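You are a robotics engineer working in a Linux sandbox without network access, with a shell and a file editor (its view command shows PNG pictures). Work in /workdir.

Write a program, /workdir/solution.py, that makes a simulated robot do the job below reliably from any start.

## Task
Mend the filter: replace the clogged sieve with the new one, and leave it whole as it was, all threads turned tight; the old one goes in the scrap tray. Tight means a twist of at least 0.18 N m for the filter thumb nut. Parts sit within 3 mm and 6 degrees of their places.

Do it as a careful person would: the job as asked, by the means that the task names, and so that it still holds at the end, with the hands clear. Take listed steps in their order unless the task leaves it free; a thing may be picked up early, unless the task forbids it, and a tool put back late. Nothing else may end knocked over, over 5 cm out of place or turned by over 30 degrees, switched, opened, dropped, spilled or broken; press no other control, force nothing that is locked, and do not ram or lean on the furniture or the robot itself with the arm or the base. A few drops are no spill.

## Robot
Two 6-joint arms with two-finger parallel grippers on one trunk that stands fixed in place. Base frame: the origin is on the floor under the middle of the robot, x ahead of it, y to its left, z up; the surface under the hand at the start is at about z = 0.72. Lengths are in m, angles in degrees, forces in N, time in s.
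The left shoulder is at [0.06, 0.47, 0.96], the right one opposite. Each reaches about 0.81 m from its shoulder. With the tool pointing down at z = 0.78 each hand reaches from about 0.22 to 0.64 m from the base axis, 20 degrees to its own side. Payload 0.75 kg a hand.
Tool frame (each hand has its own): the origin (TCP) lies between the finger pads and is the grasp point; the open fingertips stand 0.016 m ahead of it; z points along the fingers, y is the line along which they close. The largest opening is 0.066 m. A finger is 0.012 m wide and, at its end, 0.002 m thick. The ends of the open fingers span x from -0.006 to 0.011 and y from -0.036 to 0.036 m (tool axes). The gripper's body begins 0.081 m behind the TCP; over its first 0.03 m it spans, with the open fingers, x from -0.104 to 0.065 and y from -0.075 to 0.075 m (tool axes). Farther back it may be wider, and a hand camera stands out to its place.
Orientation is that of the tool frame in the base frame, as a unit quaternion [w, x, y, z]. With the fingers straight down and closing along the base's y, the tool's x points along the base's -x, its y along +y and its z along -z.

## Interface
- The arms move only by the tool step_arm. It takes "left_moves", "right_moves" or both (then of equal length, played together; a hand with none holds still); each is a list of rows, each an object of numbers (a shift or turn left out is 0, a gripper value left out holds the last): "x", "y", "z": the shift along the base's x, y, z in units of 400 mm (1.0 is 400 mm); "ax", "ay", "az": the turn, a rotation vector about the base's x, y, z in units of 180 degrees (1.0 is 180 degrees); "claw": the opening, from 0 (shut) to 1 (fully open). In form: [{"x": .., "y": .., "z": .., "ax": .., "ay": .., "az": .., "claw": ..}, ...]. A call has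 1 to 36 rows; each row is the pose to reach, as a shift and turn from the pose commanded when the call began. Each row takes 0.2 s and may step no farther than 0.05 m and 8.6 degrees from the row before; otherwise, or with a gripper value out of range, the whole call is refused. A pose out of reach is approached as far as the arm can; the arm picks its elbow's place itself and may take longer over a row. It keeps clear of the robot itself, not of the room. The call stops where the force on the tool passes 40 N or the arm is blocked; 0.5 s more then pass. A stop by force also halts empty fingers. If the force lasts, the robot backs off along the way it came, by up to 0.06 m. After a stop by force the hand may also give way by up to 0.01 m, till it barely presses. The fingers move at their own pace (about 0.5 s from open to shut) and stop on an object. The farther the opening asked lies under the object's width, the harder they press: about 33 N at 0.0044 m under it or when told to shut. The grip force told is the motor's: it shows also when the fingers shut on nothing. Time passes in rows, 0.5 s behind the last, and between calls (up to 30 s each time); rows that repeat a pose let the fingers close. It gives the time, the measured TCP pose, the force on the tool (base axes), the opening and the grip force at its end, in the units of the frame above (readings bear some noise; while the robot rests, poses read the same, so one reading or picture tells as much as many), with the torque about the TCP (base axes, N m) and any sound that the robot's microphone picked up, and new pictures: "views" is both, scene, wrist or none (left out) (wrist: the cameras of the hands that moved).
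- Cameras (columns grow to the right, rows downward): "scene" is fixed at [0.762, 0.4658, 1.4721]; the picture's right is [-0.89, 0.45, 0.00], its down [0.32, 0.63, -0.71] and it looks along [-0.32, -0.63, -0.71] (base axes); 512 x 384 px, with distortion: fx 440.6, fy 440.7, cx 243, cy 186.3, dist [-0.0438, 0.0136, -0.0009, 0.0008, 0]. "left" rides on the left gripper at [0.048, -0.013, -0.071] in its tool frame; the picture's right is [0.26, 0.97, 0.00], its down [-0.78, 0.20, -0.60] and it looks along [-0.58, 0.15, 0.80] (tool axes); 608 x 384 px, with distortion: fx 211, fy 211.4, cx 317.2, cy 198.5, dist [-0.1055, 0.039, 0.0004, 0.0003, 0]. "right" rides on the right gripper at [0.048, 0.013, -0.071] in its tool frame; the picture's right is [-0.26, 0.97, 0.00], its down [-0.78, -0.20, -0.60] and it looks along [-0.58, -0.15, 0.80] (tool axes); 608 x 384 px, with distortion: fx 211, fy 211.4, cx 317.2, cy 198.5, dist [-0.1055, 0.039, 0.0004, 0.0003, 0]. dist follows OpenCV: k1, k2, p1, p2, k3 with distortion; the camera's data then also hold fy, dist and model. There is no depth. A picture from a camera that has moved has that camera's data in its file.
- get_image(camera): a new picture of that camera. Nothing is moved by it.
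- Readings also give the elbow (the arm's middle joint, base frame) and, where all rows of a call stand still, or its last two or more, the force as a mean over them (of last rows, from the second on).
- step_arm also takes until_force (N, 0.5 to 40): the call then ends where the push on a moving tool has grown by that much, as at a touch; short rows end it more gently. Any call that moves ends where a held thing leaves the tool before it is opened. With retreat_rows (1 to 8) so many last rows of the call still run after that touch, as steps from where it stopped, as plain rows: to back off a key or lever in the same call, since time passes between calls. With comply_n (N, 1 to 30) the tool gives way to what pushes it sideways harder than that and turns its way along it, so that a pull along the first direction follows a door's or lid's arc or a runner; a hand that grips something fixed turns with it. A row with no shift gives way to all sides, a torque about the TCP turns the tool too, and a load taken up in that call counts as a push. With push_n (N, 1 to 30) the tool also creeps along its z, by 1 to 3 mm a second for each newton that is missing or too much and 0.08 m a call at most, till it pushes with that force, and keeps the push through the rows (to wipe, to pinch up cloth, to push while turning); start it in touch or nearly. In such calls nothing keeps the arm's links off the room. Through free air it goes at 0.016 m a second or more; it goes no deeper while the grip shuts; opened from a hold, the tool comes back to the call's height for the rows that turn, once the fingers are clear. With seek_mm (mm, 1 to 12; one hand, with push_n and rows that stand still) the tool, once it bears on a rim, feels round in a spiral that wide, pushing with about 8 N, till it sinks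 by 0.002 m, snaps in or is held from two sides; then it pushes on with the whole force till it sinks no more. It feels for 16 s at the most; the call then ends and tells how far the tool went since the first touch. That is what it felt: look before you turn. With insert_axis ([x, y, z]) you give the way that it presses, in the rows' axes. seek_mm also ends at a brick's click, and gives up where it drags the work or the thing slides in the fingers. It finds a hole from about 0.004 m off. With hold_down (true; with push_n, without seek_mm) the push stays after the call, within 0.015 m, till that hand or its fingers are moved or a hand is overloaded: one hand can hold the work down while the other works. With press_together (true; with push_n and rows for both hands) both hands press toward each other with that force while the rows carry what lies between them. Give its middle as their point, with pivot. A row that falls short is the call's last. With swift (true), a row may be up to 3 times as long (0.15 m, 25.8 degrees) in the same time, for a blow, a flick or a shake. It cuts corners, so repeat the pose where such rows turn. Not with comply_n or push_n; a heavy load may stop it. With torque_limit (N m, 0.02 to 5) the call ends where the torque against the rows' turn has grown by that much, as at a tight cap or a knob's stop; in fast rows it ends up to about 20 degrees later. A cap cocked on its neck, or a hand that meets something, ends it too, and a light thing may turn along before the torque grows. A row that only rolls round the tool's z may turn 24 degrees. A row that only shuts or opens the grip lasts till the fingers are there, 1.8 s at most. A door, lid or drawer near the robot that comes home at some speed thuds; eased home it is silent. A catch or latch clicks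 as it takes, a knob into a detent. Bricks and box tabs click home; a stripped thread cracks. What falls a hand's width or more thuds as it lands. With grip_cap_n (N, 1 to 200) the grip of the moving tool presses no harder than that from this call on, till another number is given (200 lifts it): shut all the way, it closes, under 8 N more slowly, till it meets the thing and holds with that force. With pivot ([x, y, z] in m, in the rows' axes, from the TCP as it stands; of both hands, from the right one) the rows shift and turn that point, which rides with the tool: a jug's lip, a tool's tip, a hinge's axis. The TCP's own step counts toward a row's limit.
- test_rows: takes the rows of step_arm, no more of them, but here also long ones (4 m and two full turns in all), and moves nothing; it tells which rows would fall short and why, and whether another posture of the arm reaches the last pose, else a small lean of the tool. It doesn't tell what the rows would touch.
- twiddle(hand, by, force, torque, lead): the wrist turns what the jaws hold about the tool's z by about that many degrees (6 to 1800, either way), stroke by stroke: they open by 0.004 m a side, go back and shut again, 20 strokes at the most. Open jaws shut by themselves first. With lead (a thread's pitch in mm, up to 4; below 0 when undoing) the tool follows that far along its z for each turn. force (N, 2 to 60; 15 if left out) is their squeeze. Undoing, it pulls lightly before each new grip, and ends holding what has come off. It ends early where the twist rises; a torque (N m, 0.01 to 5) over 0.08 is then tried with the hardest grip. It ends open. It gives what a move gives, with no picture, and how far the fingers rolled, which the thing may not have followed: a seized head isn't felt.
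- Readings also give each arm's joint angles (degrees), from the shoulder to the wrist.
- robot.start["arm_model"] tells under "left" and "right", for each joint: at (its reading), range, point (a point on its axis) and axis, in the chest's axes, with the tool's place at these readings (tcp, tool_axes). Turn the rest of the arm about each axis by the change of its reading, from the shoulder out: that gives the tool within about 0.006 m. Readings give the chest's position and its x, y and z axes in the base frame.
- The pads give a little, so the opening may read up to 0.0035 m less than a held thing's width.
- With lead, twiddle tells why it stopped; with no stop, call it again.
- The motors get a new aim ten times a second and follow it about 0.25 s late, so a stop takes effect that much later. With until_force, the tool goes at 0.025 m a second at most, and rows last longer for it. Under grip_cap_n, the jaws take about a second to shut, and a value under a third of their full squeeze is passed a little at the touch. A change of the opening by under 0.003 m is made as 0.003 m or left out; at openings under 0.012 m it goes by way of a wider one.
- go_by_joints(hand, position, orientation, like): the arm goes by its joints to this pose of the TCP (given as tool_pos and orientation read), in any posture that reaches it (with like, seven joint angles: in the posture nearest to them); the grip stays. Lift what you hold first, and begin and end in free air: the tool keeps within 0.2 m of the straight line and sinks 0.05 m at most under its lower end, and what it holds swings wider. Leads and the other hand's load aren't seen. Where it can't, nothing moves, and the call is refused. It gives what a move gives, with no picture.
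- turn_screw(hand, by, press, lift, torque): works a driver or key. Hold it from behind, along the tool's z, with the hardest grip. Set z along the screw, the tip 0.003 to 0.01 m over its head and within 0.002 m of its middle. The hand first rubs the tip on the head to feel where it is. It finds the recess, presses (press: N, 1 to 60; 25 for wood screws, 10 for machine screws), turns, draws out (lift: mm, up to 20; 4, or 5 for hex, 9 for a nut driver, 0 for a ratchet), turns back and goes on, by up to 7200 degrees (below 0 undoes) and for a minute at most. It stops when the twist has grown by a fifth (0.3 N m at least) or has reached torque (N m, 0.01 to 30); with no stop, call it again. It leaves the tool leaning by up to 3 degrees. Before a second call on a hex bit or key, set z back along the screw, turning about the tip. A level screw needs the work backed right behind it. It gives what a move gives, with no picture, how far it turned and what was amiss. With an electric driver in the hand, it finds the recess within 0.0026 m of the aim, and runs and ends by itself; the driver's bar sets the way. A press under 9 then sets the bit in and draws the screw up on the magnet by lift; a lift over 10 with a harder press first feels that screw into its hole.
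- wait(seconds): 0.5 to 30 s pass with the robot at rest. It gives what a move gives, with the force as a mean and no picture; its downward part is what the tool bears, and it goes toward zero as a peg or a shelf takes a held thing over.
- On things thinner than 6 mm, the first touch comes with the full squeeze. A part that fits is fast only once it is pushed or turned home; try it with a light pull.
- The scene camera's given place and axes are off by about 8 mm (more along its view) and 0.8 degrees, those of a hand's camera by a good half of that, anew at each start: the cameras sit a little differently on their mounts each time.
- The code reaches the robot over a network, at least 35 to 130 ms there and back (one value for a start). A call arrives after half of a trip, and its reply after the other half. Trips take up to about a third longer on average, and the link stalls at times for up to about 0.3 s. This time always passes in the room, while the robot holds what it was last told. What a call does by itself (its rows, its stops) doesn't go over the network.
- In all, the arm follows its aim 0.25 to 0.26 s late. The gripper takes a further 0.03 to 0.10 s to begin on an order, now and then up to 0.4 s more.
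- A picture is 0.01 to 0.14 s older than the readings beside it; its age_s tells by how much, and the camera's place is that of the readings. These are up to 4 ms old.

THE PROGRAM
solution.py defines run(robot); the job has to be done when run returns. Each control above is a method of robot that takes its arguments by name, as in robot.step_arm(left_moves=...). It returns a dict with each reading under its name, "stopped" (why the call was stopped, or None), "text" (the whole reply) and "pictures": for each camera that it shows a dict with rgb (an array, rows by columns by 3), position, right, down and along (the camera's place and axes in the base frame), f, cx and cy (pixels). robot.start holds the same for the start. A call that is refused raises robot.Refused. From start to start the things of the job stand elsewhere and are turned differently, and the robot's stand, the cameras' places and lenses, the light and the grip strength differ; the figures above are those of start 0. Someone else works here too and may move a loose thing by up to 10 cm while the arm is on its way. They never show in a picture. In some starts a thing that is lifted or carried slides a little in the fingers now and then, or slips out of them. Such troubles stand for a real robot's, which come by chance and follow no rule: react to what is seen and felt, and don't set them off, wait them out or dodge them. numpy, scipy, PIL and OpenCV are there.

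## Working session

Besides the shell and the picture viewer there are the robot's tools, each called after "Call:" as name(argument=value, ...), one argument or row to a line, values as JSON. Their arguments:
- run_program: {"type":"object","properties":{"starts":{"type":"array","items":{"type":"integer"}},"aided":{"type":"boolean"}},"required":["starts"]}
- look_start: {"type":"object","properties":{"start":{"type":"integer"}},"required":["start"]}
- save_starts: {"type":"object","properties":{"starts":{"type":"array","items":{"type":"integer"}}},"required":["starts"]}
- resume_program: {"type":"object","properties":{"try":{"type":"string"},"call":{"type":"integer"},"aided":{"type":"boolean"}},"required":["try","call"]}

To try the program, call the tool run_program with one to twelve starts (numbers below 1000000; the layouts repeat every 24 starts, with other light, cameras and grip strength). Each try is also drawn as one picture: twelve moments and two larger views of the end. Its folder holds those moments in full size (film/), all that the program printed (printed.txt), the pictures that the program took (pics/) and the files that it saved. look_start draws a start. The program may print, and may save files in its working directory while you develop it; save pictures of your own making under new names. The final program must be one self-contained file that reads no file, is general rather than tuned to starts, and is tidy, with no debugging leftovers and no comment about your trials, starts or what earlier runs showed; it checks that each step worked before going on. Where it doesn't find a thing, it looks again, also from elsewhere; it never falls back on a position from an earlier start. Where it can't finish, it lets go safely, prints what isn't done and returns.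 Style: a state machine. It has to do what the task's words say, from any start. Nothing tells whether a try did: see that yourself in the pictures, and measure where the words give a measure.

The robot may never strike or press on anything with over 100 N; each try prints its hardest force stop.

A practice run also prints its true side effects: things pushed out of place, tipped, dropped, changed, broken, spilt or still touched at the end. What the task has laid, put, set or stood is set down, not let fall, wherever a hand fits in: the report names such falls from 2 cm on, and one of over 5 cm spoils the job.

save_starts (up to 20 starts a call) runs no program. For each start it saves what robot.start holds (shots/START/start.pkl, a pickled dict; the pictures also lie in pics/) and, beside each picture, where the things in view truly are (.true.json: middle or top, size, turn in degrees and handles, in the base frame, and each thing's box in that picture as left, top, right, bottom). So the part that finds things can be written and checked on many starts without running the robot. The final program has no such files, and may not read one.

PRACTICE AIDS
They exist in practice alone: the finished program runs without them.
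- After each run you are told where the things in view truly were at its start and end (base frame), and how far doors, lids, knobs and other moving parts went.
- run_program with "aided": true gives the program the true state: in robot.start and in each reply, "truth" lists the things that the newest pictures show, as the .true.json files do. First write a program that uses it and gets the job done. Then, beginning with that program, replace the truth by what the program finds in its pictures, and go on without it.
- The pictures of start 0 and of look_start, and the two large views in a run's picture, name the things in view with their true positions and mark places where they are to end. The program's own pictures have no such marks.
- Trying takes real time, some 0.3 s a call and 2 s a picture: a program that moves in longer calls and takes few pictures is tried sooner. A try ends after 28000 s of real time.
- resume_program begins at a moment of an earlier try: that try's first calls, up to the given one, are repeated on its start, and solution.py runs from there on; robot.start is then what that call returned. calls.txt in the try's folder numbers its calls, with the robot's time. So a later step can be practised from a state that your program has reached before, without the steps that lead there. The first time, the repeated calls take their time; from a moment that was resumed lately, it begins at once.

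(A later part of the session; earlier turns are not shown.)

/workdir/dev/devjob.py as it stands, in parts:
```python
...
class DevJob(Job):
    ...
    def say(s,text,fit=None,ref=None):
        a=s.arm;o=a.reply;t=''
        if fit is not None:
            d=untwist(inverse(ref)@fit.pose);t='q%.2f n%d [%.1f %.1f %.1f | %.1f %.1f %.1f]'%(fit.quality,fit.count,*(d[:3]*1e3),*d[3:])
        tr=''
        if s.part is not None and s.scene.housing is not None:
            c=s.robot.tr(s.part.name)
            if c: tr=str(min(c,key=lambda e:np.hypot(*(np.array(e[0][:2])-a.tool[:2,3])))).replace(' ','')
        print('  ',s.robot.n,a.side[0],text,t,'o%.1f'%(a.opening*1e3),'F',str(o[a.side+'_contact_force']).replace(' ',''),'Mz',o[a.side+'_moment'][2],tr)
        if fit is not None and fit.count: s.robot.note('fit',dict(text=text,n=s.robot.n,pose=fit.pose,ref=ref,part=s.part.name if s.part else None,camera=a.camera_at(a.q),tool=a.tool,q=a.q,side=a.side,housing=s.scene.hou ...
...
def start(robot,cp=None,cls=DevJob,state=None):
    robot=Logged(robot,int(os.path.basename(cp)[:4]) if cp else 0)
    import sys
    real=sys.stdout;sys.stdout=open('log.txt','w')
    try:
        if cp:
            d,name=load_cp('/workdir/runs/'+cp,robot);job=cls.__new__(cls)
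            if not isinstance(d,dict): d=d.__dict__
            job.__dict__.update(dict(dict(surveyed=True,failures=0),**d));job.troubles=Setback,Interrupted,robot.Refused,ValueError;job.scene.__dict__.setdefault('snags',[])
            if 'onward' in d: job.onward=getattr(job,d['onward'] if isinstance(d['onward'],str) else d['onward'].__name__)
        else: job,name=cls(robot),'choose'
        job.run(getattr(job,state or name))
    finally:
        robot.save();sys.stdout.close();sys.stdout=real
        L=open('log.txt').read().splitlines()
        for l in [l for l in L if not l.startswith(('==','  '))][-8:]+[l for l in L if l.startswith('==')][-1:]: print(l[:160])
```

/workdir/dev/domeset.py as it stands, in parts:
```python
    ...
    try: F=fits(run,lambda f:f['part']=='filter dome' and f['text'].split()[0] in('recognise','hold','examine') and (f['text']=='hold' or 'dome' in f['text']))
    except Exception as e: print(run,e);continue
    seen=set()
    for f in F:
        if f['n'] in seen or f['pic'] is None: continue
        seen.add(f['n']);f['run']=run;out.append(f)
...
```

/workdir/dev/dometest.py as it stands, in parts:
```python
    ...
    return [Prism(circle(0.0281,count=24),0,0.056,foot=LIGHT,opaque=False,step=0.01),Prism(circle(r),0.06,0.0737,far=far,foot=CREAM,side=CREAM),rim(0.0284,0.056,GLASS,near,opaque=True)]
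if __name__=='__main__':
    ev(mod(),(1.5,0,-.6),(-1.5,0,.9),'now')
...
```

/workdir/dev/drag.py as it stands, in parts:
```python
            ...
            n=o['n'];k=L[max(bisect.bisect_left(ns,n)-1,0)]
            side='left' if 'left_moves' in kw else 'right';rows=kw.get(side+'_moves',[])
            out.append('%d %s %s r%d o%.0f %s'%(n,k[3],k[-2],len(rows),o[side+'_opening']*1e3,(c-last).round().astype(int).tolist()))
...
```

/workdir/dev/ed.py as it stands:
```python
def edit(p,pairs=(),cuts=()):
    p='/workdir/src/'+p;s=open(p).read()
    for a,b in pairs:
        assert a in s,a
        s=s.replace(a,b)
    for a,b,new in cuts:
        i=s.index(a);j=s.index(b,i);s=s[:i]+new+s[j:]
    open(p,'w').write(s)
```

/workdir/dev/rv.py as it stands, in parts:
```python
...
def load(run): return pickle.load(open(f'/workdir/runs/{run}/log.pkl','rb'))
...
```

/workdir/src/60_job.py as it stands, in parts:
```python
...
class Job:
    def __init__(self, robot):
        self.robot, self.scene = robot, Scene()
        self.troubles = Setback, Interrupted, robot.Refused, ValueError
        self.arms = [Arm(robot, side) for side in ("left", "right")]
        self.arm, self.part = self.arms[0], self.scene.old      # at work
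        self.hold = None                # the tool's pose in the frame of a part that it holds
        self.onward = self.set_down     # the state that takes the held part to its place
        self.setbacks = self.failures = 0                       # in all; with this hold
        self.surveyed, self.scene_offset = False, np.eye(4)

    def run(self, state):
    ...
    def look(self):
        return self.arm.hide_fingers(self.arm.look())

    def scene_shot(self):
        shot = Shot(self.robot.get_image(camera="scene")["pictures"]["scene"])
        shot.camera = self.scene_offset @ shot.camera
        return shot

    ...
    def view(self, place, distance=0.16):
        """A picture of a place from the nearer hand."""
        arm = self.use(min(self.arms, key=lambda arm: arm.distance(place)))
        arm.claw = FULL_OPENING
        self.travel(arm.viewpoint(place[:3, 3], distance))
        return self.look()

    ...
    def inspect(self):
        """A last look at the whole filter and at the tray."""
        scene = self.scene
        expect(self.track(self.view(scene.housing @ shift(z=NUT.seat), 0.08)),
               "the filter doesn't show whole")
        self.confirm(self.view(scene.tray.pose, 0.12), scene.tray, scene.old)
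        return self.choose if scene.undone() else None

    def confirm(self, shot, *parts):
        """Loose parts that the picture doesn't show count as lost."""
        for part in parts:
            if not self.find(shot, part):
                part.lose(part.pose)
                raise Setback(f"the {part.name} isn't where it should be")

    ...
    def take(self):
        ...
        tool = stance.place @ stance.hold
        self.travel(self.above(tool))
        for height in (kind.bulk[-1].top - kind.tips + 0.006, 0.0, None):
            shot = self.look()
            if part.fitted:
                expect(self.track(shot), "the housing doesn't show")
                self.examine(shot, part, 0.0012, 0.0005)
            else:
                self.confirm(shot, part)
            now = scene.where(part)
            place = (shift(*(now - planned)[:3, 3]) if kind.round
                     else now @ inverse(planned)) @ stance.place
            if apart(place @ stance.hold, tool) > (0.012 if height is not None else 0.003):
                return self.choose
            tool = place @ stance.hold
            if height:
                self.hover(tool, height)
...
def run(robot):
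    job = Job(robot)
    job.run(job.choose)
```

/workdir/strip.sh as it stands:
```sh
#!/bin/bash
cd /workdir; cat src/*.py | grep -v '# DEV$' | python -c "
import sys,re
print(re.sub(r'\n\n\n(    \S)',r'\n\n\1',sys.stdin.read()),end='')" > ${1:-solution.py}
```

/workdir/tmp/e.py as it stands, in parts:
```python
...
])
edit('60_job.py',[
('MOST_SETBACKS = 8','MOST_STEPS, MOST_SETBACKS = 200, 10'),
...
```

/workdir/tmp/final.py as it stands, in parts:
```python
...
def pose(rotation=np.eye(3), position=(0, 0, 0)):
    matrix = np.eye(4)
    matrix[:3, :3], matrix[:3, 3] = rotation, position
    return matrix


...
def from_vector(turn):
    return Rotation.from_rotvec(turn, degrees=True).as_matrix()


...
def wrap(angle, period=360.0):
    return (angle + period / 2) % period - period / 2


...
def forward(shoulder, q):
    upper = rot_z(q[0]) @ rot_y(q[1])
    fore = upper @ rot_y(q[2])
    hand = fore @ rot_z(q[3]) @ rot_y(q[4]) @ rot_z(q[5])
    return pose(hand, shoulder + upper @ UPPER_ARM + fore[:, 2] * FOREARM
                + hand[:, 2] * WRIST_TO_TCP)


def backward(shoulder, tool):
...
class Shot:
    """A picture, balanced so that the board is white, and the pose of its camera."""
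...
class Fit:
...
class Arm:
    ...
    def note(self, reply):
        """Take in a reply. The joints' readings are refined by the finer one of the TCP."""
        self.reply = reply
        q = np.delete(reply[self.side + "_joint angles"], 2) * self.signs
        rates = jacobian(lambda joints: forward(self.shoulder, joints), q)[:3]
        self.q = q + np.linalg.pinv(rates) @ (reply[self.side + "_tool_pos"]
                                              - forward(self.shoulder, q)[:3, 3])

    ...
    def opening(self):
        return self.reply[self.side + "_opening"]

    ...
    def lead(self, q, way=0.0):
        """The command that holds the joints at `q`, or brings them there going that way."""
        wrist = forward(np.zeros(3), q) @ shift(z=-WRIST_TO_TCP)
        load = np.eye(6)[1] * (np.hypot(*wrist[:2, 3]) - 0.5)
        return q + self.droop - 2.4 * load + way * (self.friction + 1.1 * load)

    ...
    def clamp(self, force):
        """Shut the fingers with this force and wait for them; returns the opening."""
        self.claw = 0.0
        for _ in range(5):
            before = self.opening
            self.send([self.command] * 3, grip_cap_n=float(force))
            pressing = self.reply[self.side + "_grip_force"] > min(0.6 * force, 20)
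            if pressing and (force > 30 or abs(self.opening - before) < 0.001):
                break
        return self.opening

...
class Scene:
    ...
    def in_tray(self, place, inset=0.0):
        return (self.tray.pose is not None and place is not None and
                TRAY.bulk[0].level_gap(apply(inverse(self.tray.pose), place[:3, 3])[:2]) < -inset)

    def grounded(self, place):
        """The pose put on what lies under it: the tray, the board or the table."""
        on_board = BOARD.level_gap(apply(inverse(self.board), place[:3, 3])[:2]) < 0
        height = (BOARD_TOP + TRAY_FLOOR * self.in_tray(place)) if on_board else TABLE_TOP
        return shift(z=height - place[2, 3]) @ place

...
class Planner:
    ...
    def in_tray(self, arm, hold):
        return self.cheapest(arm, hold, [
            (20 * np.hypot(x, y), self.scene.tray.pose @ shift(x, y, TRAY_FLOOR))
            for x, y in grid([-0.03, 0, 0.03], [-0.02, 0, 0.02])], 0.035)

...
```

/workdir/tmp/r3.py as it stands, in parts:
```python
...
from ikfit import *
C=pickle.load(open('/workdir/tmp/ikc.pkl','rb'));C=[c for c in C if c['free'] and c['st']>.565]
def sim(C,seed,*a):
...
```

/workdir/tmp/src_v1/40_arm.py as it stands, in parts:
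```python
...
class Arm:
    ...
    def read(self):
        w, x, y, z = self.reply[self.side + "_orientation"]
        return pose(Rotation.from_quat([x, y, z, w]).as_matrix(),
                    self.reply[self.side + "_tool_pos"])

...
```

Call:
run_program(
  starts=[26,27,28,30,32,33,34,35,36,39,40,41],
  aided=true,
)

```text
start 26: the program crashed; ended at 236 s after 163 calls; force stops 0; side effects: none; picture: runs/046_start26/film.png
truly, at the start (base frame, m): filter housing middle [0.41, -0.007, 0.78], turned -133.0 degrees; new sieve middle [0.652, 0.122, 0.755], turned -135.0 degrees; baffle ring middle [0.402, 0.0, 0.775], turned -133.0 degrees; filter dome middle [0.402, 0.0, 0.782], turned -133.0 degrees; clamp bar middle [0.402, 0.0, 0.81], turned -133.0 degrees; filter thumb nut middle [0.443, 0.044, 0.823], turned -133.0 degrees; filter thumb nut middle [0.361, -0.044, 0.823], turned -133.0 degrees; scrap tray top [0.346, -0.215, 0.732], turned -135.0 degrees; scrap tray middle [0.346, -0.215, 0.74], turned -135.0 degrees; filter service board middle [0.483, -0.048, 0.724], turned -135.0 degrees; filter leaflet middle [0.719, -0.342, 0.853], turned -139.0 degrees
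truly, at the end (base frame, m): filter housing middle [0.41, -0.007, 0.78], turned -133.0 degrees; new sieve middle [0.652, 0.122, 0.755], turned -135.0 degrees; baffle ring middle [0.402, 0.0, 0.775], turned -133.0 degrees; filter dome middle [0.402, 0.0, 0.782], turned -133.0 degrees; clamp bar middle [0.402, 0.0, 0.81], turned -133.0 degrees; filter thumb nut middle [0.442, 0.044, 0.823], turned -133.0 degrees; filter thumb nut middle [0.434, -0.123, 0.735], turned -160.0 degrees; filter service board middle [0.483, -0.048, 0.724], turned -135.0 degrees; scrap tray middle [0.346, -0.215, 0.74], turned -135.0 degrees; filter leaflet middle [0.719, -0.342, 0.853], turned -139.0 degrees
truly, parts that move: sliding glass door slides from 0 (shut) to 1150 (open) mm: 1150 at the start, 1150 to 1150 on the way, 1150 at the end
== 148 t0 set_down thumb nut -0.06 [9s]
Traceback (most recent call last):
  File "solution.py", line 3, in run
    def run(robot): start(robot)
                    ~~~~~^^^^^^^
  File "/workdir/dev/devjob.py", line 43, in start
    job.run(getattr(job,state or name))
    ~~~~~~~^^^^^^^^^^^^^^^^^^^^^^^^^^^^
  File "/workdir/dev/core.py", line 1261, in run
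    state = state()
  File "/workdir/dev/core.py", line 1700, in set_down
    return self.put(Planner(self.scene, self.arms, self.part).on_board(self.arm, self.hold))
           ~~~~~~~~^^^^^^^^^^^^^^^^^^^^^^^^^^^^^^^^^^^^^^^^^^^^^^^^^^^^^^^^^^^^^^^^^^^^^^^^^
  File "/workdir/dev/core.py", line 1721, in put
    self.confirm(self.look(), part, *[scene.tray] * scene.in_tray(part.pose))
                                     ~~~~~~~~~~~~~^~~~~~~~~~~~~~~~~~~~~~~~~~
TypeError: can't multiply sequence by non-int of type 'numpy.bool'

start 27: the program crashed; ended at 249 s after 166 calls; force stops 0; side effects: none; picture: runs/046_start27/film.png
truly, at the start (base frame, m): filter housing middle [0.508, 0.137, 0.78], turned -99.0 degrees; new sieve middle [0.408, 0.4, 0.755], turned -83.0 degrees; baffle ring middle [0.497, 0.139, 0.775], turned -99.0 degrees; filter dome middle [0.497, 0.139, 0.782], turned -99.0 degrees; clamp bar middle [0.497, 0.139, 0.81], turned -99.0 degrees; filter thumb nut middle [0.506, 0.198, 0.823], turned -99.0 degrees; filter thumb nut middle [0.487, 0.08, 0.823], turned -99.0 degrees; scrap tray top [0.485, -0.049, 0.732], turned -83.0 degrees; filter service board middle [0.438, 0.162, 0.724], turned -83.0 degrees; scrap tray middle [0.485, -0.049, 0.74], turned -83.0 degrees; filter leaflet middle [0.751, 0.289, 0.853], turned -90.0 degrees
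truly, at the end (base frame, m): filter housing middle [0.508, 0.137, 0.78], turned -99.0 degrees; new sieve middle [0.408, 0.4, 0.755], turned -83.0 degrees; baffle ring middle [0.497, 0.139, 0.775], turned -99.0 degrees; filter dome middle [0.497, 0.139, 0.782], turned -99.0 degrees; clamp bar middle [0.497, 0.139, 0.81], turned -99.0 degrees; filter thumb nut middle [0.501, 0.383, 0.735], turned -122.0 degrees; filter thumb nut middle [0.487, 0.08, 0.823], turned -99.0 degrees; scrap tray top [0.485, -0.049, 0.732], turned -83.0 degrees; filter service board middle [0.438, 0.162, 0.724], turned -83.0 degrees; filter leaflet middle [0.751, 0.289, 0.853], turned -90.0 degrees; scrap tray middle [0.485, -0.049, 0.74], turned -83.0 degrees
== 149 t0 set_down thumb nut +0.06 [9s]
Traceback (most recent call last):
  File "solution.py", line 3, in run
    def run(robot): start(robot)
                    ~~~~~^^^^^^^
  File "/workdir/dev/devjob.py", line 43, in start
    job.run(getattr(job,state or name))
    ~~~~~~~^^^^^^^^^^^^^^^^^^^^^^^^^^^^
  File "/workdir/dev/core.py", line 1261, in run
    state = state()
  File "/workdir/dev/core.py", line 1700, in set_down
    return self.put(Planner(self.scene, self.arms, self.part).on_board(self.arm, self.hold))
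           ~~~~~~~~^^^^^^^^^^^^^^^^^^^^^^^^^^^^^^^^^^^^^^^^^^^^^^^^^^^^^^^^^^^^^^^^^^^^^^^^^
  File "/workdir/dev/core.py", line 1721, in put
    self.confirm(self.look(), part, *[scene.tray] * scene.in_tray(part.pose))
                                     ~~~~~~~~~~~~~^~~~~~~~~~~~~~~~~~~~~~~~~~
TypeError: can't multiply sequence by non-int of type 'numpy.bool'

start 28: the program crashed; ended at 253 s after 162 calls; force stops 0; side effects: none; picture: runs/046_start28/film.png
truly, at the start (base frame, m): filter housing middle [0.436, -0.124, 0.78], turned -128.0 degrees; new sieve middle [0.629, 0.086, 0.755], turned -134.0 degrees; baffle ring middle [0.428, -0.117, 0.775], turned -128.0 degrees; filter dome middle [0.428, -0.117, 0.782], turned -128.0 degrees; clamp bar middle [0.428, -0.117, 0.81], turned -128.0 degrees; filter thumb nut middle [0.464, -0.069, 0.823], turned -128.0 degrees; filter thumb nut middle [0.391, -0.164, 0.823], turned -128.0 degrees; scrap tray top [0.33, -0.257, 0.732], turned -134.0 degrees; scrap tray middle [0.33, -0.257, 0.74], turned -134.0 degrees; filter service board middle [0.464, -0.087, 0.724], turned -134.0 degrees; filter leaflet middle [0.762, -0.231, 0.853], turned -139.0 degrees
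truly, at the end (base frame, m): filter housing middle [0.435, -0.125, 0.78], turned -128.0 degrees; new sieve middle [0.63, 0.087, 0.755], turned -134.0 degrees; baffle ring middle [0.426, -0.118, 0.775], turned -128.0 degrees; filter dome middle [0.426, -0.118, 0.782], turned -128.0 degrees; clamp bar middle [0.426, -0.118, 0.81], turned -128.0 degrees; filter thumb nut middle [0.463, -0.071, 0.823], turned -128.0 degrees; filter thumb nut middle [0.38, -0.006, 0.735], turned -151.0 degrees; clogged sieve middle [0.426, -0.118, 0.771], turned -128.0 degrees; scrap tray top [0.33, -0.257, 0.732], turned -134.0 degrees; filter service board middle [0.464, -0.087, 0.724], turned -134.0 degrees; scrap tray middle [0.33, -0.257, 0.74], turned -134.0 degrees; filter leaflet middle [0.762, -0.231, 0.853], turned -139.0 degrees
truly, parts that move: sliding glass door slides from 0 (shut) to 1150 (open) mm: 1150 at the start, 1150 to 1150 on the way, 1150 at the end
== 147 t0 set_down thumb nut -0.06 [11s]
Traceback (most recent call last):
  File "solution.py", line 3, in run
    def run(robot): start(robot)
                    ~~~~~^^^^^^^
  File "/workdir/dev/devjob.py", line 43, in start
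    job.run(getattr(job,state or name))
    ~~~~~~~^^^^^^^^^^^^^^^^^^^^^^^^^^^^
  File "/workdir/dev/core.py", line 1261, in run
    state = state()
  File "/workdir/dev/core.py", line 1700, in set_down
    return self.put(Planner(self.scene, self.arms, self.part).on_board(self.arm, self.hold))
           ~~~~~~~~^^^^^^^^^^^^^^^^^^^^^^^^^^^^^^^^^^^^^^^^^^^^^^^^^^^^^^^^^^^^^^^^^^^^^^^^^
  File "/workdir/dev/core.py", line 1721, in put
    self.confirm(self.look(), part, *[scene.tray] * scene.in_tray(part.pose))
                                     ~~~~~~~~~~~~~^~~~~~~~~~~~~~~~~~~~~~~~~~
TypeError: can't multiply sequence by non-int of type 'numpy.bool'

start 30: the program crashed; ended at 244 s after 166 calls; force stops 0; side effects: none; picture: runs/046_start30/film.png
truly, at the start (base frame, m): filter housing middle [0.424, -0.068, 0.78], turned -117.0 degrees; new sieve middle [0.601, 0.151, 0.755], turned -123.0 degrees; baffle ring middle [0.415, -0.063, 0.775], turned -117.0 degrees; filter dome middle [0.415, -0.063, 0.782], turned -117.0 degrees; clamp bar middle [0.415, -0.063, 0.81], turned -117.0 degrees; filter thumb nut middle [0.442, -0.01, 0.823], turned -117.0 degrees; filter thumb nut middle [0.387, -0.116, 0.823], turned -117.0 degrees; scrap tray top [0.37, -0.242, 0.732], turned -123.0 degrees; scrap tray middle [0.37, -0.242, 0.74], turned -123.0 degrees; filter service board middle [0.47, -0.05, 0.724], turned -123.0 degrees; filter leaflet middle [0.734, -0.274, 0.853], turned -136.0 degrees
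truly, at the end (base frame, m): filter housing middle [0.425, -0.068, 0.78], turned -117.0 degrees; new sieve middle [0.601, 0.151, 0.755], turned -123.0 degrees; baffle ring middle [0.415, -0.063, 0.775], turned -117.0 degrees; filter dome middle [0.415, -0.063, 0.782], turned -117.0 degrees; clamp bar middle [0.415, -0.063, 0.81], turned -117.0 degrees; filter thumb nut middle [0.442, -0.01, 0.823], turned -117.0 degrees; filter thumb nut middle [0.448, -0.314, 0.735], turned -145.0 degrees; scrap tray top [0.37, -0.241, 0.732], turned -123.0 degrees; scrap tray middle [0.37, -0.241, 0.74], turned -123.0 degrees; filter service board middle [0.47, -0.05, 0.724], turned -123.0 degrees; filter leaflet middle [0.734, -0.274, 0.853], turned -136.0 degrees
truly, parts that move: sliding glass door slides from 0 (shut) to 1150 (open) mm: 1150 at the start, 1150 to 1150 on the way, 1150 at the end
== 149 t0 set_down thumb nut -0.06 [9s]
Traceback (most recent call last):
  File "solution.py", line 3, in run
    def run(robot): start(robot)
                    ~~~~~^^^^^^^
  File "/workdir/dev/devjob.py", line 43, in start
    job.run(getattr(job,state or name))
    ~~~~~~~^^^^^^^^^^^^^^^^^^^^^^^^^^^^
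  File "/workdir/dev/core.py", line 1261, in run
    state = state()
  File "/workdir/dev/core.py", line 1700, in set_down
    return self.put(Planner(self.scene, self.arms, self.part).on_board(self.arm, self.hold))
           ~~~~~~~~^^^^^^^^^^^^^^^^^^^^^^^^^^^^^^^^^^^^^^^^^^^^^^^^^^^^^^^^^^^^^^^^^^^^^^^^^
  File "/workdir/dev/core.py", line 1721, in put
    self.confirm(self.look(), part, *[scene.tray] * scene.in_tray(part.pose))
                                     ~~~~~~~~~~~~~^~~~~~~~~~~~~~~~~~~~~~~~~~
TypeError: can't multiply sequence by non-int of type 'numpy.bool'

start 32: the program crashed; ended at 242 s after 167 calls; force stops 0; side effects: none; picture: runs/046_start32/film.png
truly, at the start (base frame, m): filter housing middle [0.384, -0.023, 0.78], turned -148.0 degrees; new sieve middle [0.601, 0.159, 0.755], turned -128.0 degrees; baffle ring middle [0.378, -0.014, 0.775], turned -148.0 degrees; filter dome middle [0.378, -0.014, 0.782], turned -148.0 degrees; clamp bar middle [0.378, -0.014, 0.81], turned -148.0 degrees; filter thumb nut middle [0.429, 0.018, 0.823], turned -148.0 degrees; filter thumb nut middle [0.327, -0.046, 0.823], turned -148.0 degrees; scrap tray top [0.336, -0.212, 0.732], turned -128.0 degrees; scrap tray middle [0.336, -0.212, 0.74], turned -128.0 degrees; filter leaflet middle [0.647, -0.307, 0.853], turned -139.0 degrees; filter service board middle [0.453, -0.03, 0.724], turned -128.0 degrees
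truly, at the end (base frame, m): filter housing middle [0.384, -0.023, 0.78], turned -148.0 degrees; new sieve middle [0.601, 0.159, 0.755], turned -128.0 degrees; baffle ring middle [0.378, -0.014, 0.775], turned -148.0 degrees; filter dome middle [0.378, -0.014, 0.782], turned -148.0 degrees; clamp bar middle [0.378, -0.014, 0.81], turned -148.0 degrees; filter thumb nut middle [0.429, 0.018, 0.823], turned -148.0 degrees; filter thumb nut middle [0.439, -0.127, 0.735], turned 150.0 degrees; scrap tray top [0.336, -0.211, 0.732], turned -128.0 degrees; filter service board middle [0.453, -0.03, 0.724], turned -128.0 degrees; scrap tray middle [0.336, -0.211, 0.74], turned -128.0 degrees; filter leaflet middle [0.647, -0.307, 0.853], turned -139.0 degrees
truly, parts that move: sliding glass door slides from 0 (shut) to 1150 (open) mm: 1150 at the start, 1150 to 1150 on the way, 1150 at the end
== 151 t0 set_down thumb nut -0.06 [8s]
Traceback (most recent call last):
  File "solution.py", line 3, in run
    def run(robot): start(robot)
                    ~~~~~^^^^^^^
  File "/workdir/dev/devjob.py", line 43, in start
    job.run(getattr(job,state or name))
    ~~~~~~~^^^^^^^^^^^^^^^^^^^^^^^^^^^^
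  File "/workdir/dev/core.py", line 1261, in run
    state = state()
  File "/workdir/dev/core.py", line 1700, in set_down
    return self.put(Planner(self.scene, self.arms, self.part).on_board(self.arm, self.hold))
           ~~~~~~~~^^^^^^^^^^^^^^^^^^^^^^^^^^^^^^^^^^^^^^^^^^^^^^^^^^^^^^^^^^^^^^^^^^^^^^^^^
  File "/workdir/dev/core.py", line 1721, in put
    self.confirm(self.look(), part, *[scene.tray] * scene.in_tray(part.pose))
                                     ~~~~~~~~~~~~~^~~~~~~~~~~~~~~~~~~~~~~~~~
TypeError: can't multiply sequence by non-int of type 'numpy.bool'

start 33: the program crashed; ended at 261 s after 171 calls; force stops 0; side effects: none; picture: runs/046_start33/film.png
truly, at the start (base frame, m): filter housing middle [0.439, -0.045, 0.78], turned -139.0 degrees; new sieve middle [0.648, 0.139, 0.755], turned -139.0 degrees; baffle ring middle [0.432, -0.037, 0.775], turned -139.0 degrees; filter dome middle [0.432, -0.037, 0.782], turned -139.0 degrees; clamp bar middle [0.432, -0.037, 0.81], turned -139.0 degrees; filter thumb nut middle [0.477, 0.002, 0.823], turned -139.0 degrees; filter thumb nut middle [0.387, -0.076, 0.823], turned -139.0 degrees; scrap tray top [0.316, -0.172, 0.732], turned -139.0 degrees; scrap tray middle [0.316, -0.172, 0.74], turned -139.0 degrees; filter service board middle [0.466, -0.017, 0.724], turned -139.0 degrees; filter leaflet middle [0.725, -0.193, 0.853], turned -135.0 degrees
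truly, at the end (base frame, m): filter housing middle [0.44, -0.045, 0.78], turned -139.0 degrees; new sieve middle [0.648, 0.139, 0.755], turned -139.0 degrees; baffle ring middle [0.432, -0.037, 0.775], turned -139.0 degrees; filter dome middle [0.432, -0.037, 0.782], turned -139.0 degrees; clamp bar middle [0.432, -0.037, 0.81], turned -139.0 degrees; filter thumb nut middle [0.478, 0.003, 0.823], turned -139.0 degrees; filter thumb nut middle [0.333, 0.026, 0.735], turned 160.0 degrees; scrap tray top [0.316, -0.172, 0.732], turned -139.0 degrees; filter service board middle [0.466, -0.017, 0.724], turned -139.0 degrees; scrap tray middle [0.316, -0.172, 0.74], turned -139.0 degrees; filter leaflet middle [0.725, -0.193, 0.853], turned -135.0 degrees
truly, parts that move: sliding glass door slides from 0 (shut) to 1150 (open) mm: 1150 at the start, 1150 to 1150 on the way, 1150 at the end
== 155 t0 set_down thumb nut -0.06 [10s]
Traceback (most recent call last):
  File "solution.py", line 3, in run
    def run(robot): start(robot)
                    ~~~~~^^^^^^^
  File "/workdir/dev/devjob.py", line 43, in start
    job.run(getattr(job,state or name))
    ~~~~~~~^^^^^^^^^^^^^^^^^^^^^^^^^^^^
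  File "/workdir/dev/core.py", line 1261, in run
    state = state()
  File "/workdir/dev/core.py", line 1700, in set_down
    return self.put(Planner(self.scene, self.arms, self.part).on_board(self.arm, self.hold))
           ~~~~~~~~^^^^^^^^^^^^^^^^^^^^^^^^^^^^^^^^^^^^^^^^^^^^^^^^^^^^^^^^^^^^^^^^^^^^^^^^^
  File "/workdir/dev/core.py", line 1721, in put
    self.confirm(self.look(), part, *[scene.tray] * scene.in_tray(part.pose))
                                     ~~~~~~~~~~~~~^~~~~~~~~~~~~~~~~~~~~~~~~~
TypeError: can't multiply sequence by non-int of type 'numpy.bool'

start 34: the program crashed; ended at 263 s after 179 calls; force stops 0; side effects: none; picture: runs/046_start34/film.png
truly, at the start (base frame, m): filter housing middle [0.364, -0.054, 0.78], turned -164.0 degrees; new sieve middle [0.587, 0.111, 0.755], turned -137.0 degrees; baffle ring middle [0.361, -0.043, 0.775], turned -164.0 degrees; filter dome middle [0.361, -0.043, 0.782], turned -164.0 degrees; clamp bar middle [0.361, -0.043, 0.81], turned -164.0 degrees; filter thumb nut middle [0.418, -0.026, 0.823], turned -164.0 degrees; filter thumb nut middle [0.303, -0.06, 0.823], turned -164.0 degrees; scrap tray top [0.27, -0.216, 0.732], turned -137.0 degrees; filter service board middle [0.413, -0.053, 0.724], turned -137.0 degrees; scrap tray middle [0.27, -0.216, 0.74], turned -137.0 degrees; filter leaflet middle [0.67, -0.271, 0.853], turned -144.0 degrees
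truly, at the end (base frame, m): filter housing middle [0.364, -0.055, 0.78], turned -163.0 degrees; new sieve middle [0.587, 0.112, 0.755], turned -137.0 degrees; baffle ring middle [0.361, -0.044, 0.775], turned -163.0 degrees; filter dome middle [0.361, -0.044, 0.782], turned -163.0 degrees; clamp bar middle [0.361, -0.044, 0.81], turned -163.0 degrees; filter thumb nut middle [0.418, -0.026, 0.823], turned -163.0 degrees; filter thumb nut middle [0.337, -0.296, 0.735], turned 154.0 degrees; scrap tray top [0.27, -0.215, 0.732], turned -137.0 degrees; scrap tray middle [0.27, -0.215, 0.74], turned -137.0 degrees; filter service board middle [0.413, -0.053, 0.724], turned -137.0 degrees; filter leaflet middle [0.67, -0.271, 0.853], turned -144.0 degrees
truly, parts that move: sliding glass door slides from 0 (shut) to 1150 (open) mm: 1150 at the start, 1150 to 1150 on the way, 1150 at the end
== 160 t0 set_down thumb nut -0.06 [10s]
Traceback (most recent call last):
  File "solution.py", line 3, in run
    def run(robot): start(robot)
                    ~~~~~^^^^^^^
  File "/workdir/dev/devjob.py", line 43, in start
    job.run(getattr(job,state or name))
    ~~~~~~~^^^^^^^^^^^^^^^^^^^^^^^^^^^^
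  File "/workdir/dev/core.py", line 1261, in run
    state = state()
  File "/workdir/dev/core.py", line 1700, in set_down
    return self.put(Planner(self.scene, self.arms, self.part).on_board(self.arm, self.hold))
           ~~~~~~~~^^^^^^^^^^^^^^^^^^^^^^^^^^^^^^^^^^^^^^^^^^^^^^^^^^^^^^^^^^^^^^^^^^^^^^^^^
  File "/workdir/dev/core.py", line 1721, in put
    self.confirm(self.look(), part, *[scene.tray] * scene.in_tray(part.pose))
                                     ~~~~~~~~~~~~~^~~~~~~~~~~~~~~~~~~~~~~~~~
TypeError: can't multiply sequence by non-int of type 'numpy.bool'

start 35: the program crashed; ended at 263 s after 168 calls; force stops 0; side effects: none; picture: runs/046_start35/film.png
truly, at the start (base frame, m): filter housing middle [0.504, 0.128, 0.78], turned -92.0 degrees; new sieve middle [0.387, 0.389, 0.755], turned -83.0 degrees; baffle ring middle [0.493, 0.128, 0.775], turned -92.0 degrees; filter dome middle [0.493, 0.128, 0.782], turned -92.0 degrees; clamp bar middle [0.493, 0.128, 0.81], turned -92.0 degrees; filter thumb nut middle [0.495, 0.188, 0.823], turned -92.0 degrees; filter thumb nut middle [0.492, 0.068, 0.823], turned -92.0 degrees; scrap tray top [0.462, -0.06, 0.732], turned -83.0 degrees; filter service board middle [0.416, 0.151, 0.724], turned -83.0 degrees; scrap tray middle [0.462, -0.06, 0.74], turned -83.0 degrees
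truly, at the end (base frame, m): filter housing middle [0.504, 0.128, 0.78], turned -91.0 degrees; new sieve middle [0.387, 0.389, 0.755], turned -83.0 degrees; baffle ring middle [0.493, 0.128, 0.775], turned -91.0 degrees; filter dome middle [0.493, 0.128, 0.782], turned -91.0 degrees; clamp bar middle [0.493, 0.128, 0.81], turned -91.0 degrees; filter thumb nut middle [0.472, 0.37, 0.735], turned -134.0 degrees; filter thumb nut middle [0.492, 0.068, 0.823], turned -91.0 degrees; clogged sieve middle [0.493, 0.128, 0.771], turned -91.0 degrees; scrap tray top [0.462, -0.06, 0.732], turned -83.0 degrees; filter service board middle [0.416, 0.151, 0.724], turned -83.0 degrees; filter leaflet middle [0.748, 0.203, 0.853], turned -88.0 degrees; cassette set-up board middle [0.66, 0.16, 0.525], turned -90.0 degrees; floss dispenser middle [0.537, 0.46, 0.383], turned -90.0 degrees; scrap tray middle [0.462, -0.06, 0.74], turned -83.0 degrees
== 152 t0 set_down thumb nut +0.06 [9s]
Traceback (most recent call last):
  File "solution.py", line 3, in run
    def run(robot): start(robot)
                    ~~~~~^^^^^^^
  File "/workdir/dev/devjob.py", line 43, in start
    job.run(getattr(job,state or name))
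    ~~~~~~~^^^^^^^^^^^^^^^^^^^^^^^^^^^^
  File "/workdir/dev/core.py", line 1261, in run
    state = state()
  File "/workdir/dev/core.py", line 1700, in set_down
    return self.put(Planner(self.scene, self.arms, self.part).on_board(self.arm, self.hold))
           ~~~~~~~~^^^^^^^^^^^^^^^^^^^^^^^^^^^^^^^^^^^^^^^^^^^^^^^^^^^^^^^^^^^^^^^^^^^^^^^^^
  File "/workdir/dev/core.py", line 1721, in put
    self.confirm(self.look(), part, *[scene.tray] * scene.in_tray(part.pose))
                                     ~~~~~~~~~~~~~^~~~~~~~~~~~~~~~~~~~~~~~~~
TypeError: can't multiply sequence by non-int of type 'numpy.bool'

start 36: the program crashed; ended at 265 s after 171 calls; force stops 0; side effects: none; picture: runs/046_start36/film.png
truly, at the start (base frame, m): filter housing middle [0.486, 0.114, 0.78], turned -92.0 degrees; new sieve middle [0.44, 0.399, 0.755], turned -92.0 degrees; baffle ring middle [0.475, 0.115, 0.775], turned -92.0 degrees; filter dome middle [0.475, 0.115, 0.782], turned -92.0 degrees; clamp bar middle [0.475, 0.115, 0.81], turned -92.0 degrees; filter thumb nut middle [0.477, 0.175, 0.823], turned -92.0 degrees; filter thumb nut middle [0.473, 0.055, 0.823], turned -92.0 degrees; clogged sieve middle [0.475, 0.115, 0.771], turned -92.0 degrees; scrap tray top [0.442, -0.056, 0.732], turned -92.0 degrees; scrap tray middle [0.442, -0.056, 0.74], turned -92.0 degrees; filter service board middle [0.431, 0.16, 0.724], turned -92.0 degrees; filter leaflet middle [0.741, 0.188, 0.853], turned -95.0 degrees
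truly, at the end (base frame, m): filter housing middle [0.487, 0.114, 0.78], turned -92.0 degrees; new sieve middle [0.44, 0.399, 0.755], turned -92.0 degrees; baffle ring middle [0.476, 0.115, 0.775], turned -92.0 degrees; filter dome middle [0.476, 0.115, 0.782], turned -92.0 degrees; clamp bar middle [0.476, 0.115, 0.81], turned -92.0 degrees; filter thumb nut middle [0.538, 0.327, 0.735], turned -117.0 degrees; filter thumb nut middle [0.474, 0.055, 0.823], turned -92.0 degrees; scrap tray top [0.442, -0.056, 0.732], turned -92.0 degrees; filter service board middle [0.431, 0.16, 0.724], turned -92.0 degrees; filter leaflet middle [0.741, 0.188, 0.853], turned -95.0 degrees; scrap tray middle [0.442, -0.056, 0.74], turned -92.0 degrees
== 156 t0 set_down thumb nut +0.06 [10s]
Traceback (most recent call last):
  File "solution.py", line 3, in run
    def run(robot): start(robot)
                    ~~~~~^^^^^^^
  File "/workdir/dev/devjob.py", line 43, in start
    job.run(getattr(job,state or name))
    ~~~~~~~^^^^^^^^^^^^^^^^^^^^^^^^^^^^
  File "/workdir/dev/core.py", line 1261, in run
    state = state()
  File "/workdir/dev/core.py", line 1700, in set_down
    return self.put(Planner(self.scene, self.arms, self.part).on_board(self.arm, self.hold))
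           ~~~~~~~~^^^^^^^^^^^^^^^^^^^^^^^^^^^^^^^^^^^^^^^^^^^^^^^^^^^^^^^^^^^^^^^^^^^^^^^^^
  File "/workdir/dev/core.py", line 1721, in put
    self.confirm(self.look(), part, *[scene.tray] * scene.in_tray(part.pose))
                                     ~~~~~~~~~~~~~^~~~~~~~~~~~~~~~~~~~~~~~~~
TypeError: can't multiply sequence by non-int of type 'numpy.bool'

start 39: the program crashed; ended at 247 s after 163 calls; force stops 0; side effects: none; picture: runs/046_start39/film.png
truly, at the start (base frame, m): filter housing middle [0.468, 0.131, 0.78], turned -97.0 degrees; new sieve middle [0.383, 0.402, 0.755], turned -86.0 degrees; baffle ring middle [0.457, 0.132, 0.775], turned -97.0 degrees; filter dome middle [0.457, 0.132, 0.782], turned -97.0 degrees; clamp bar middle [0.457, 0.132, 0.81], turned -97.0 degrees; filter thumb nut middle [0.464, 0.192, 0.823], turned -97.0 degrees; filter thumb nut middle [0.45, 0.072, 0.823], turned -97.0 degrees; scrap tray top [0.431, -0.051, 0.732], turned -86.0 degrees; scrap tray middle [0.431, -0.051, 0.74], turned -86.0 degrees; filter service board middle [0.398, 0.162, 0.724], turned -86.0 degrees; filter leaflet middle [0.736, 0.262, 0.853], turned -96.0 degrees
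truly, at the end (base frame, m): filter housing middle [0.468, 0.13, 0.78], turned -97.0 degrees; new sieve middle [0.383, 0.401, 0.755], turned -86.0 degrees; baffle ring middle [0.458, 0.132, 0.775], turned -97.0 degrees; filter dome middle [0.458, 0.132, 0.782], turned -97.0 degrees; clamp bar middle [0.458, 0.132, 0.81], turned -97.0 degrees; filter thumb nut middle [0.473, 0.382, 0.735], turned -117.0 degrees; filter thumb nut middle [0.45, 0.072, 0.823], turned -97.0 degrees; scrap tray top [0.432, -0.051, 0.732], turned -86.0 degrees; filter service board middle [0.398, 0.162, 0.724], turned -86.0 degrees; filter leaflet middle [0.736, 0.262, 0.853], turned -96.0 degrees; scrap tray middle [0.432, -0.051, 0.74], turned -86.0 degrees
== 148 t0 set_down thumb nut +0.06 [10s]
Traceback (most recent call last):
  File "solution.py", line 3, in run
    def run(robot): start(robot)
                    ~~~~~^^^^^^^
  File "/workdir/dev/devjob.py", line 43, in start
    job.run(getattr(job,state or name))
    ~~~~~~~^^^^^^^^^^^^^^^^^^^^^^^^^^^^
  File "/workdir/dev/core.py", line 1261, in run
    state = state()
  File "/workdir/dev/core.py", line 1700, in set_down
    return self.put(Planner(self.scene, self.arms, self.part).on_board(self.arm, self.hold))
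           ~~~~~~~~^^^^^^^^^^^^^^^^^^^^^^^^^^^^^^^^^^^^^^^^^^^^^^^^^^^^^^^^^^^^^^^^^^^^^^^^^
  File "/workdir/dev/core.py", line 1721, in put
    self.confirm(self.look(), part, *[scene.tray] * scene.in_tray(part.pose))
                                     ~~~~~~~~~~~~~^~~~~~~~~~~~~~~~~~~~~~~~~~
TypeError: can't multiply sequence by non-int of type 'numpy.bool'

start 40: the program crashed; ended at 250 s after 159 calls; force stops 0; side effects: none; picture: runs/046_start40/film.png
truly, at the start (base frame, m): filter housing middle [0.469, 0.127, 0.78], turned -85.0 degrees; new sieve middle [0.404, 0.4, 0.755], turned -88.0 degrees; baffle ring middle [0.458, 0.126, 0.775], turned -85.0 degrees; filter dome middle [0.458, 0.126, 0.782], turned -85.0 degrees; clamp bar middle [0.458, 0.126, 0.81], turned -85.0 degrees; filter thumb nut middle [0.454, 0.186, 0.823], turned -85.0 degrees; filter thumb nut middle [0.463, 0.066, 0.823], turned -85.0 degrees; scrap tray top [0.442, -0.054, 0.732], turned -88.0 degrees; filter service board middle [0.413, 0.16, 0.724], turned -88.0 degrees; scrap tray middle [0.442, -0.054, 0.74], turned -88.0 degrees; filter leaflet middle [0.762, 0.297, 0.853], turned -90.0 degrees
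truly, at the end (base frame, m): filter housing middle [0.469, 0.127, 0.78], turned -85.0 degrees; new sieve middle [0.404, 0.4, 0.755], turned -88.0 degrees; baffle ring middle [0.458, 0.126, 0.775], turned -85.0 degrees; filter dome middle [0.458, 0.126, 0.782], turned -85.0 degrees; clamp bar middle [0.458, 0.126, 0.81], turned -85.0 degrees; filter thumb nut middle [0.519, 0.352, 0.735], turned -63.0 degrees; filter thumb nut middle [0.463, 0.066, 0.823], turned -85.0 degrees; scrap tray top [0.442, -0.054, 0.732], turned -88.0 degrees; filter service board middle [0.413, 0.16, 0.724], turned -88.0 degrees; filter leaflet middle [0.762, 0.297, 0.853], turned -90.0 degrees; scrap tray middle [0.442, -0.054, 0.74], turned -88.0 degrees
== 145 t0 set_down thumb nut +0.06 [10s]
Traceback (most recent call last):
  File "solution.py", line 3, in run
    def run(robot): start(robot)
                    ~~~~~^^^^^^^
  File "/workdir/dev/devjob.py", line 43, in start
    job.run(getattr(job,state or name))
    ~~~~~~~^^^^^^^^^^^^^^^^^^^^^^^^^^^^
  File "/workdir/dev/core.py", line 1261, in run
    state = state()
  File "/workdir/dev/core.py", line 1700, in set_down
    return self.put(Planner(self.scene, self.arms, self.part).on_board(self.arm, self.hold))
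           ~~~~~~~~^^^^^^^^^^^^^^^^^^^^^^^^^^^^^^^^^^^^^^^^^^^^^^^^^^^^^^^^^^^^^^^^^^^^^^^^^
  File "/workdir/dev/core.py", line 1721, in put
    self.confirm(self.look(), part, *[scene.tray] * scene.in_tray(part.pose))
                                     ~~~~~~~~~~~~~^~~~~~~~~~~~~~~~~~~~~~~~~~
TypeError: can't multiply sequence by non-int of type 'numpy.bool'

start 41: the program crashed; ended at 264 s after 177 calls; force stops 0; side effects: none; picture: runs/046_start41/film.png
truly, at the start (base frame, m): filter housing middle [0.461, -0.07, 0.78], turned -137.0 degrees; new sieve middle [0.637, 0.135, 0.755], turned -132.0 degrees; baffle ring middle [0.453, -0.062, 0.775], turned -137.0 degrees; filter dome middle [0.453, -0.062, 0.782], turned -137.0 degrees; clamp bar middle [0.453, -0.062, 0.81], turned -137.0 degrees; filter thumb nut middle [0.497, -0.021, 0.823], turned -137.0 degrees; filter thumb nut middle [0.409, -0.103, 0.823], turned -137.0 degrees; scrap tray top [0.348, -0.217, 0.732], turned -132.0 degrees; scrap tray middle [0.348, -0.217, 0.74], turned -132.0 degrees; filter service board middle [0.477, -0.044, 0.724], turned -132.0 degrees
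truly, at the end (base frame, m): filter housing middle [0.461, -0.07, 0.78], turned -137.0 degrees; new sieve middle [0.637, 0.135, 0.755], turned -132.0 degrees; baffle ring middle [0.453, -0.062, 0.775], turned -137.0 degrees; filter dome middle [0.453, -0.062, 0.782], turned -137.0 degrees; clamp bar middle [0.453, -0.062, 0.81], turned -137.0 degrees; filter thumb nut middle [0.497, -0.021, 0.823], turned -137.0 degrees; filter thumb nut middle [0.549, -0.142, 0.735], turned -159.0 degrees; clogged sieve middle [0.453, -0.062, 0.771], turned -137.0 degrees; scrap tray top [0.348, -0.217, 0.732], turned -132.0 degrees; filter service board middle [0.477, -0.043, 0.724], turned -132.0 degrees; scrap tray middle [0.348, -0.217, 0.74], turned -132.0 degrees; filter leaflet middle [0.796, -0.197, 0.853], turned -137.0 degrees
truly, parts that move: sliding glass door slides from 0 (shut) to 1150 (open) mm: 1150 at the start, 1150 to 1150 on the way, 1150 at the end
== 160 t0 set_down thumb nut -0.06 [11s]
Traceback (most recent call last):
  File "solution.py", line 3, in run
    def run(robot): start(robot)
                    ~~~~~^^^^^^^
  File "/workdir/dev/devjob.py", line 43, in start
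    job.run(getattr(job,state or name))
    ~~~~~~~^^^^^^^^^^^^^^^^^^^^^^^^^^^^
  File "/workdir/dev/core.py", line 1261, in run
    state = state()
  File "/workdir/dev/core.py", line 1700, in set_down
    return self.put(Planner(self.scene, self.arms, self.part).on_board(self.arm, self.hold))
           ~~~~~~~~^^^^^^^^^^^^^^^^^^^^^^^^^^^^^^^^^^^^^^^^^^^^^^^^^^^^^^^^^^^^^^^^^^^^^^^^^
  File "/workdir/dev/core.py", line 1721, in put
    self.confirm(self.look(), part, *[scene.tray] * scene.in_tray(part.pose))
                                     ~~~~~~~~~~~~~^~~~~~~~~~~~~~~~~~~~~~~~~~
TypeError: can't multiply sequence by non-int of type 'numpy.bool'
```

```bash
cd /workdir; python - <<'EOF'
import sys;sys.path.insert(0,'dev')
from ed import edit
edit('60_job.py',[('''        self.confirm(self.look(), part, *[scene.tray] * scene.in_tray(part.pose))
''','''        self.confirm(self.look(), [scene.tray, part] if scene.in_tray(part.pose) else [part])
'''),('self.confirm(self.view(scene.tray.pose, 0.12), scene.tray, scene.old)','self.confirm(self.view(scene.tray.pose, 0.12), [scene.tray, scene.old])'),
('def confirm(self, shot, *parts)','def confirm(self, shot, parts)'),('self.confirm(shot, part)','self.confirm(shot, [part])')])
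p='dev/devjob.py';s=open(p).read()
s=s.replace("    finally:\n","    except Exception as e:\n        import traceback;traceback.print_exc(file=sys.stdout);print('CRASH',repr(e))\n    finally:\n").replace("[-8:]+","[-3:]+").replace("if not l.startswith(('==','  '))]","if not l.startswith(('==','  ','SITS','RECOVER','STOPPED'))]").replace("l[:160]","l[:100]")
open(p,'w').write(s)
EOF
./build.sh; ls shots | head -30 | tr '\n' ' '; cat > dev/smoke.py <<'EOF'
"""control-flow test of the stripped file: fake robot, stubbed vision, random troubles"""
import sys,pickle,os,io,contextlib,random,numpy as np
os.system('./strip.sh tmp/final.py');sys.path.insert(0,'/workdir/tmp')
import final as F
from scipy.spatial.transform import Rotation as R
class Fake:
    class Refused(Exception): pass
    def __init__(s,n,p):
        s.start=pickle.load(open(f'/workdir/shots/{n}/start.pkl','rb'));s.o=dict(s.start,stopped=None,text='');s.p=p;s.n=0;s.cmd={};s.dropped=False;s.tq=0
    def arm(s,side): return [a for a in s.job.arms if a.side==side][0]
    def put(s,side,goal):
        a=s.arm(side);s.cmd[side]=goal;q=F.backward(a.shoulder,goal);q=q-(a.lead(q)-q);q[5]=F.wrap(q[5])
        s.o=dict(s.o,stopped=None);s.o[side+'_joint angles']=np.insert(q*a.signs,2,0).tolist();s.o[side+'_tool_pos']=F.forward(a.shoulder,q)[:3,3]
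        s.o[side+'_contact_force']=[0,0,0];s.o[side+'_moment']=[0,0,0];s.n+=1
    def go_by_joints(s,hand,position,orientation,like):
        w,x,y,z=orientation;s.put(hand,F.pose(R.from_quat([x,y,z,w]).as_matrix(),position));return s.o
    def step_arm(s,**kw):
        side='left' if 'left_moves' in kw else 'right';r=kw[side+'_moves'][-1];c=s.cmd[side]
        s.put(side,F.pose(F.from_vector(np.array([r['ax'],r['ay'],r['az']])*180)@c[:3,:3],c[:3,3]+np.array([r['x'],r['y'],r['z']])*.4))
        k=s.job.part.kind;shut=r['claw']==0
        if not shut: s.dropped=False
        elif s.job.hold is not None and random.random()<s.p/6 and not s.dropped: s.dropped=True;s.o['stopped']='left the tool'
        s.o[side+'_opening']=(0.001 if s.dropped else F.FLATS if k is F.NUT else k.width) if shut else r['claw']*.066;s.o[side+'_grip_force']=33*shut
        s.tq=s.tq+.04 if shut and s.arm(side).claw==0 and sys._getframe(3).f_code.co_name=='tighten' else 0
        s.o[side+'_moment']=[0,0,s.tq]
        if random.random()<s.p/40: raise s.Refused('no')
        return s.o
    def get_image(s,camera): return dict(s.o,pictures=s.start['pictures'])
real=F.Job.survey,F.Job.candidates,F.spot_board,F.spot_filter
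def go(n,p,seed):
    random.seed(seed);rb=Fake(n,p);job=rb.job=F.Job(rb)
    F.locate=lambda shot,model,place,*a,**k:F.Fit(place,.9 if random.random()>p else .1,100,np.eye(6)*1e6)
    F.Arm.calibrate=lambda s,a,b,h,l:h
    sc=F.Shot(rb.start['pictures']['scene']);F.spot_board=lambda shots,h:real[2]([sc],h);F.spot_filter=lambda s,m,h:real[3](sc,m,h)
    F.Job.candidates=lambda s,shots,part:real[1](s,[sc],part)[:1] if part.trace is None else [s.scene.grounded(F.pose(position=part.trace[:3,3]))]
    F.Job.disturbed=lambda s,shot:random.random()<p
    out=io.StringIO()
    with contextlib.redirect_stdout(out): job.run(job.choose)
    L=out.getvalue().splitlines();print(n,p,rb.n,'calls',len(L)-1,'setbacks',sorted({l[9:50] for l in L[:-1]})[:6],L[-1][:70])
if __name__=='__main__':
    for a in sys.argv[1:]:
        n,p,seed=a.split(',');go(int(n),float(p),int(seed))
EOF
time python dev/smoke.py 0,0,0 3,0.02,1
```

```text
0 1 10 11 12 13 14 15 16 17 18 19 2 20 21 22 23 3 4 5 6 7 8 9 0 0.0 916 calls 0 setbacks [] The filter is mended.
3 0.02 990 calls 3 setbacks ["the baffle ring isn't where it should be", "the nut doesn't show on its stud"] The filter is mended.
real	0m21.414s
user	0m21.124s
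sys	0m0.428s
```

```bash
cd /workdir; (python dev/smoke.py 5,0.05,2 7,0.1,3 9,0.2,4 &  python dev/smoke.py 11,0.4,5 13,0.03,6 2,0.9,7 4,0.07,8; wait) 2>&1 | cut -c1-420
```

```text
5 0.05 485 calls 11 setbacks ['left the tool', 'no hand can take the clamp bar'] Not done: the clamp bar isn't in place; the thumb nut isn't in place; 
7 0.1 491 calls 11 setbacks ['left the tool', 'no', 'no hand can take the thumb nut', "the clamp bar doesn't show in its place", "the filter dome isn't where it should be", "the nut doesn't show on its stud"] Not done: the thumb nut isn't in place; the thumb nut isn't in place; 
9 0.2 348 calls 11 setbacks ['left the tool', 'no', "the clogged sieve isn't where it should b", "the nut doesn't show on its stud"] Not done: the new sieve isn't in place; the baffle ring isn't in place
11 0.4 242 calls 11 setbacks ['left the tool', 'no', "the baffle ring isn't where it should be", "the nut doesn't show on its stud"] Not done: the clogged sieve isn't in the tray; the new sieve isn't in 
13 0.03 660 calls 11 setbacks ['left the tool', 'no', 'no hand can take the thumb nut', "the nut doesn't show on its stud"] Not done: the thumb nut isn't in place; a thumb nut isn't tight; a thu
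2 0.9 114 calls 11 setbacks ['no', "the left hand's camera misses the filter", "the right hand's camera misses the filter"] Not done: the clogged sieve isn't in the tray; the new sieve isn't in 
4 0.07 505 calls 11 setbacks ['left the tool', 'no', 'no hand can take the clamp bar', "the nut doesn't show on its stud"] Not done: the clamp bar isn't in place; the thumb nut isn't in place; 
```

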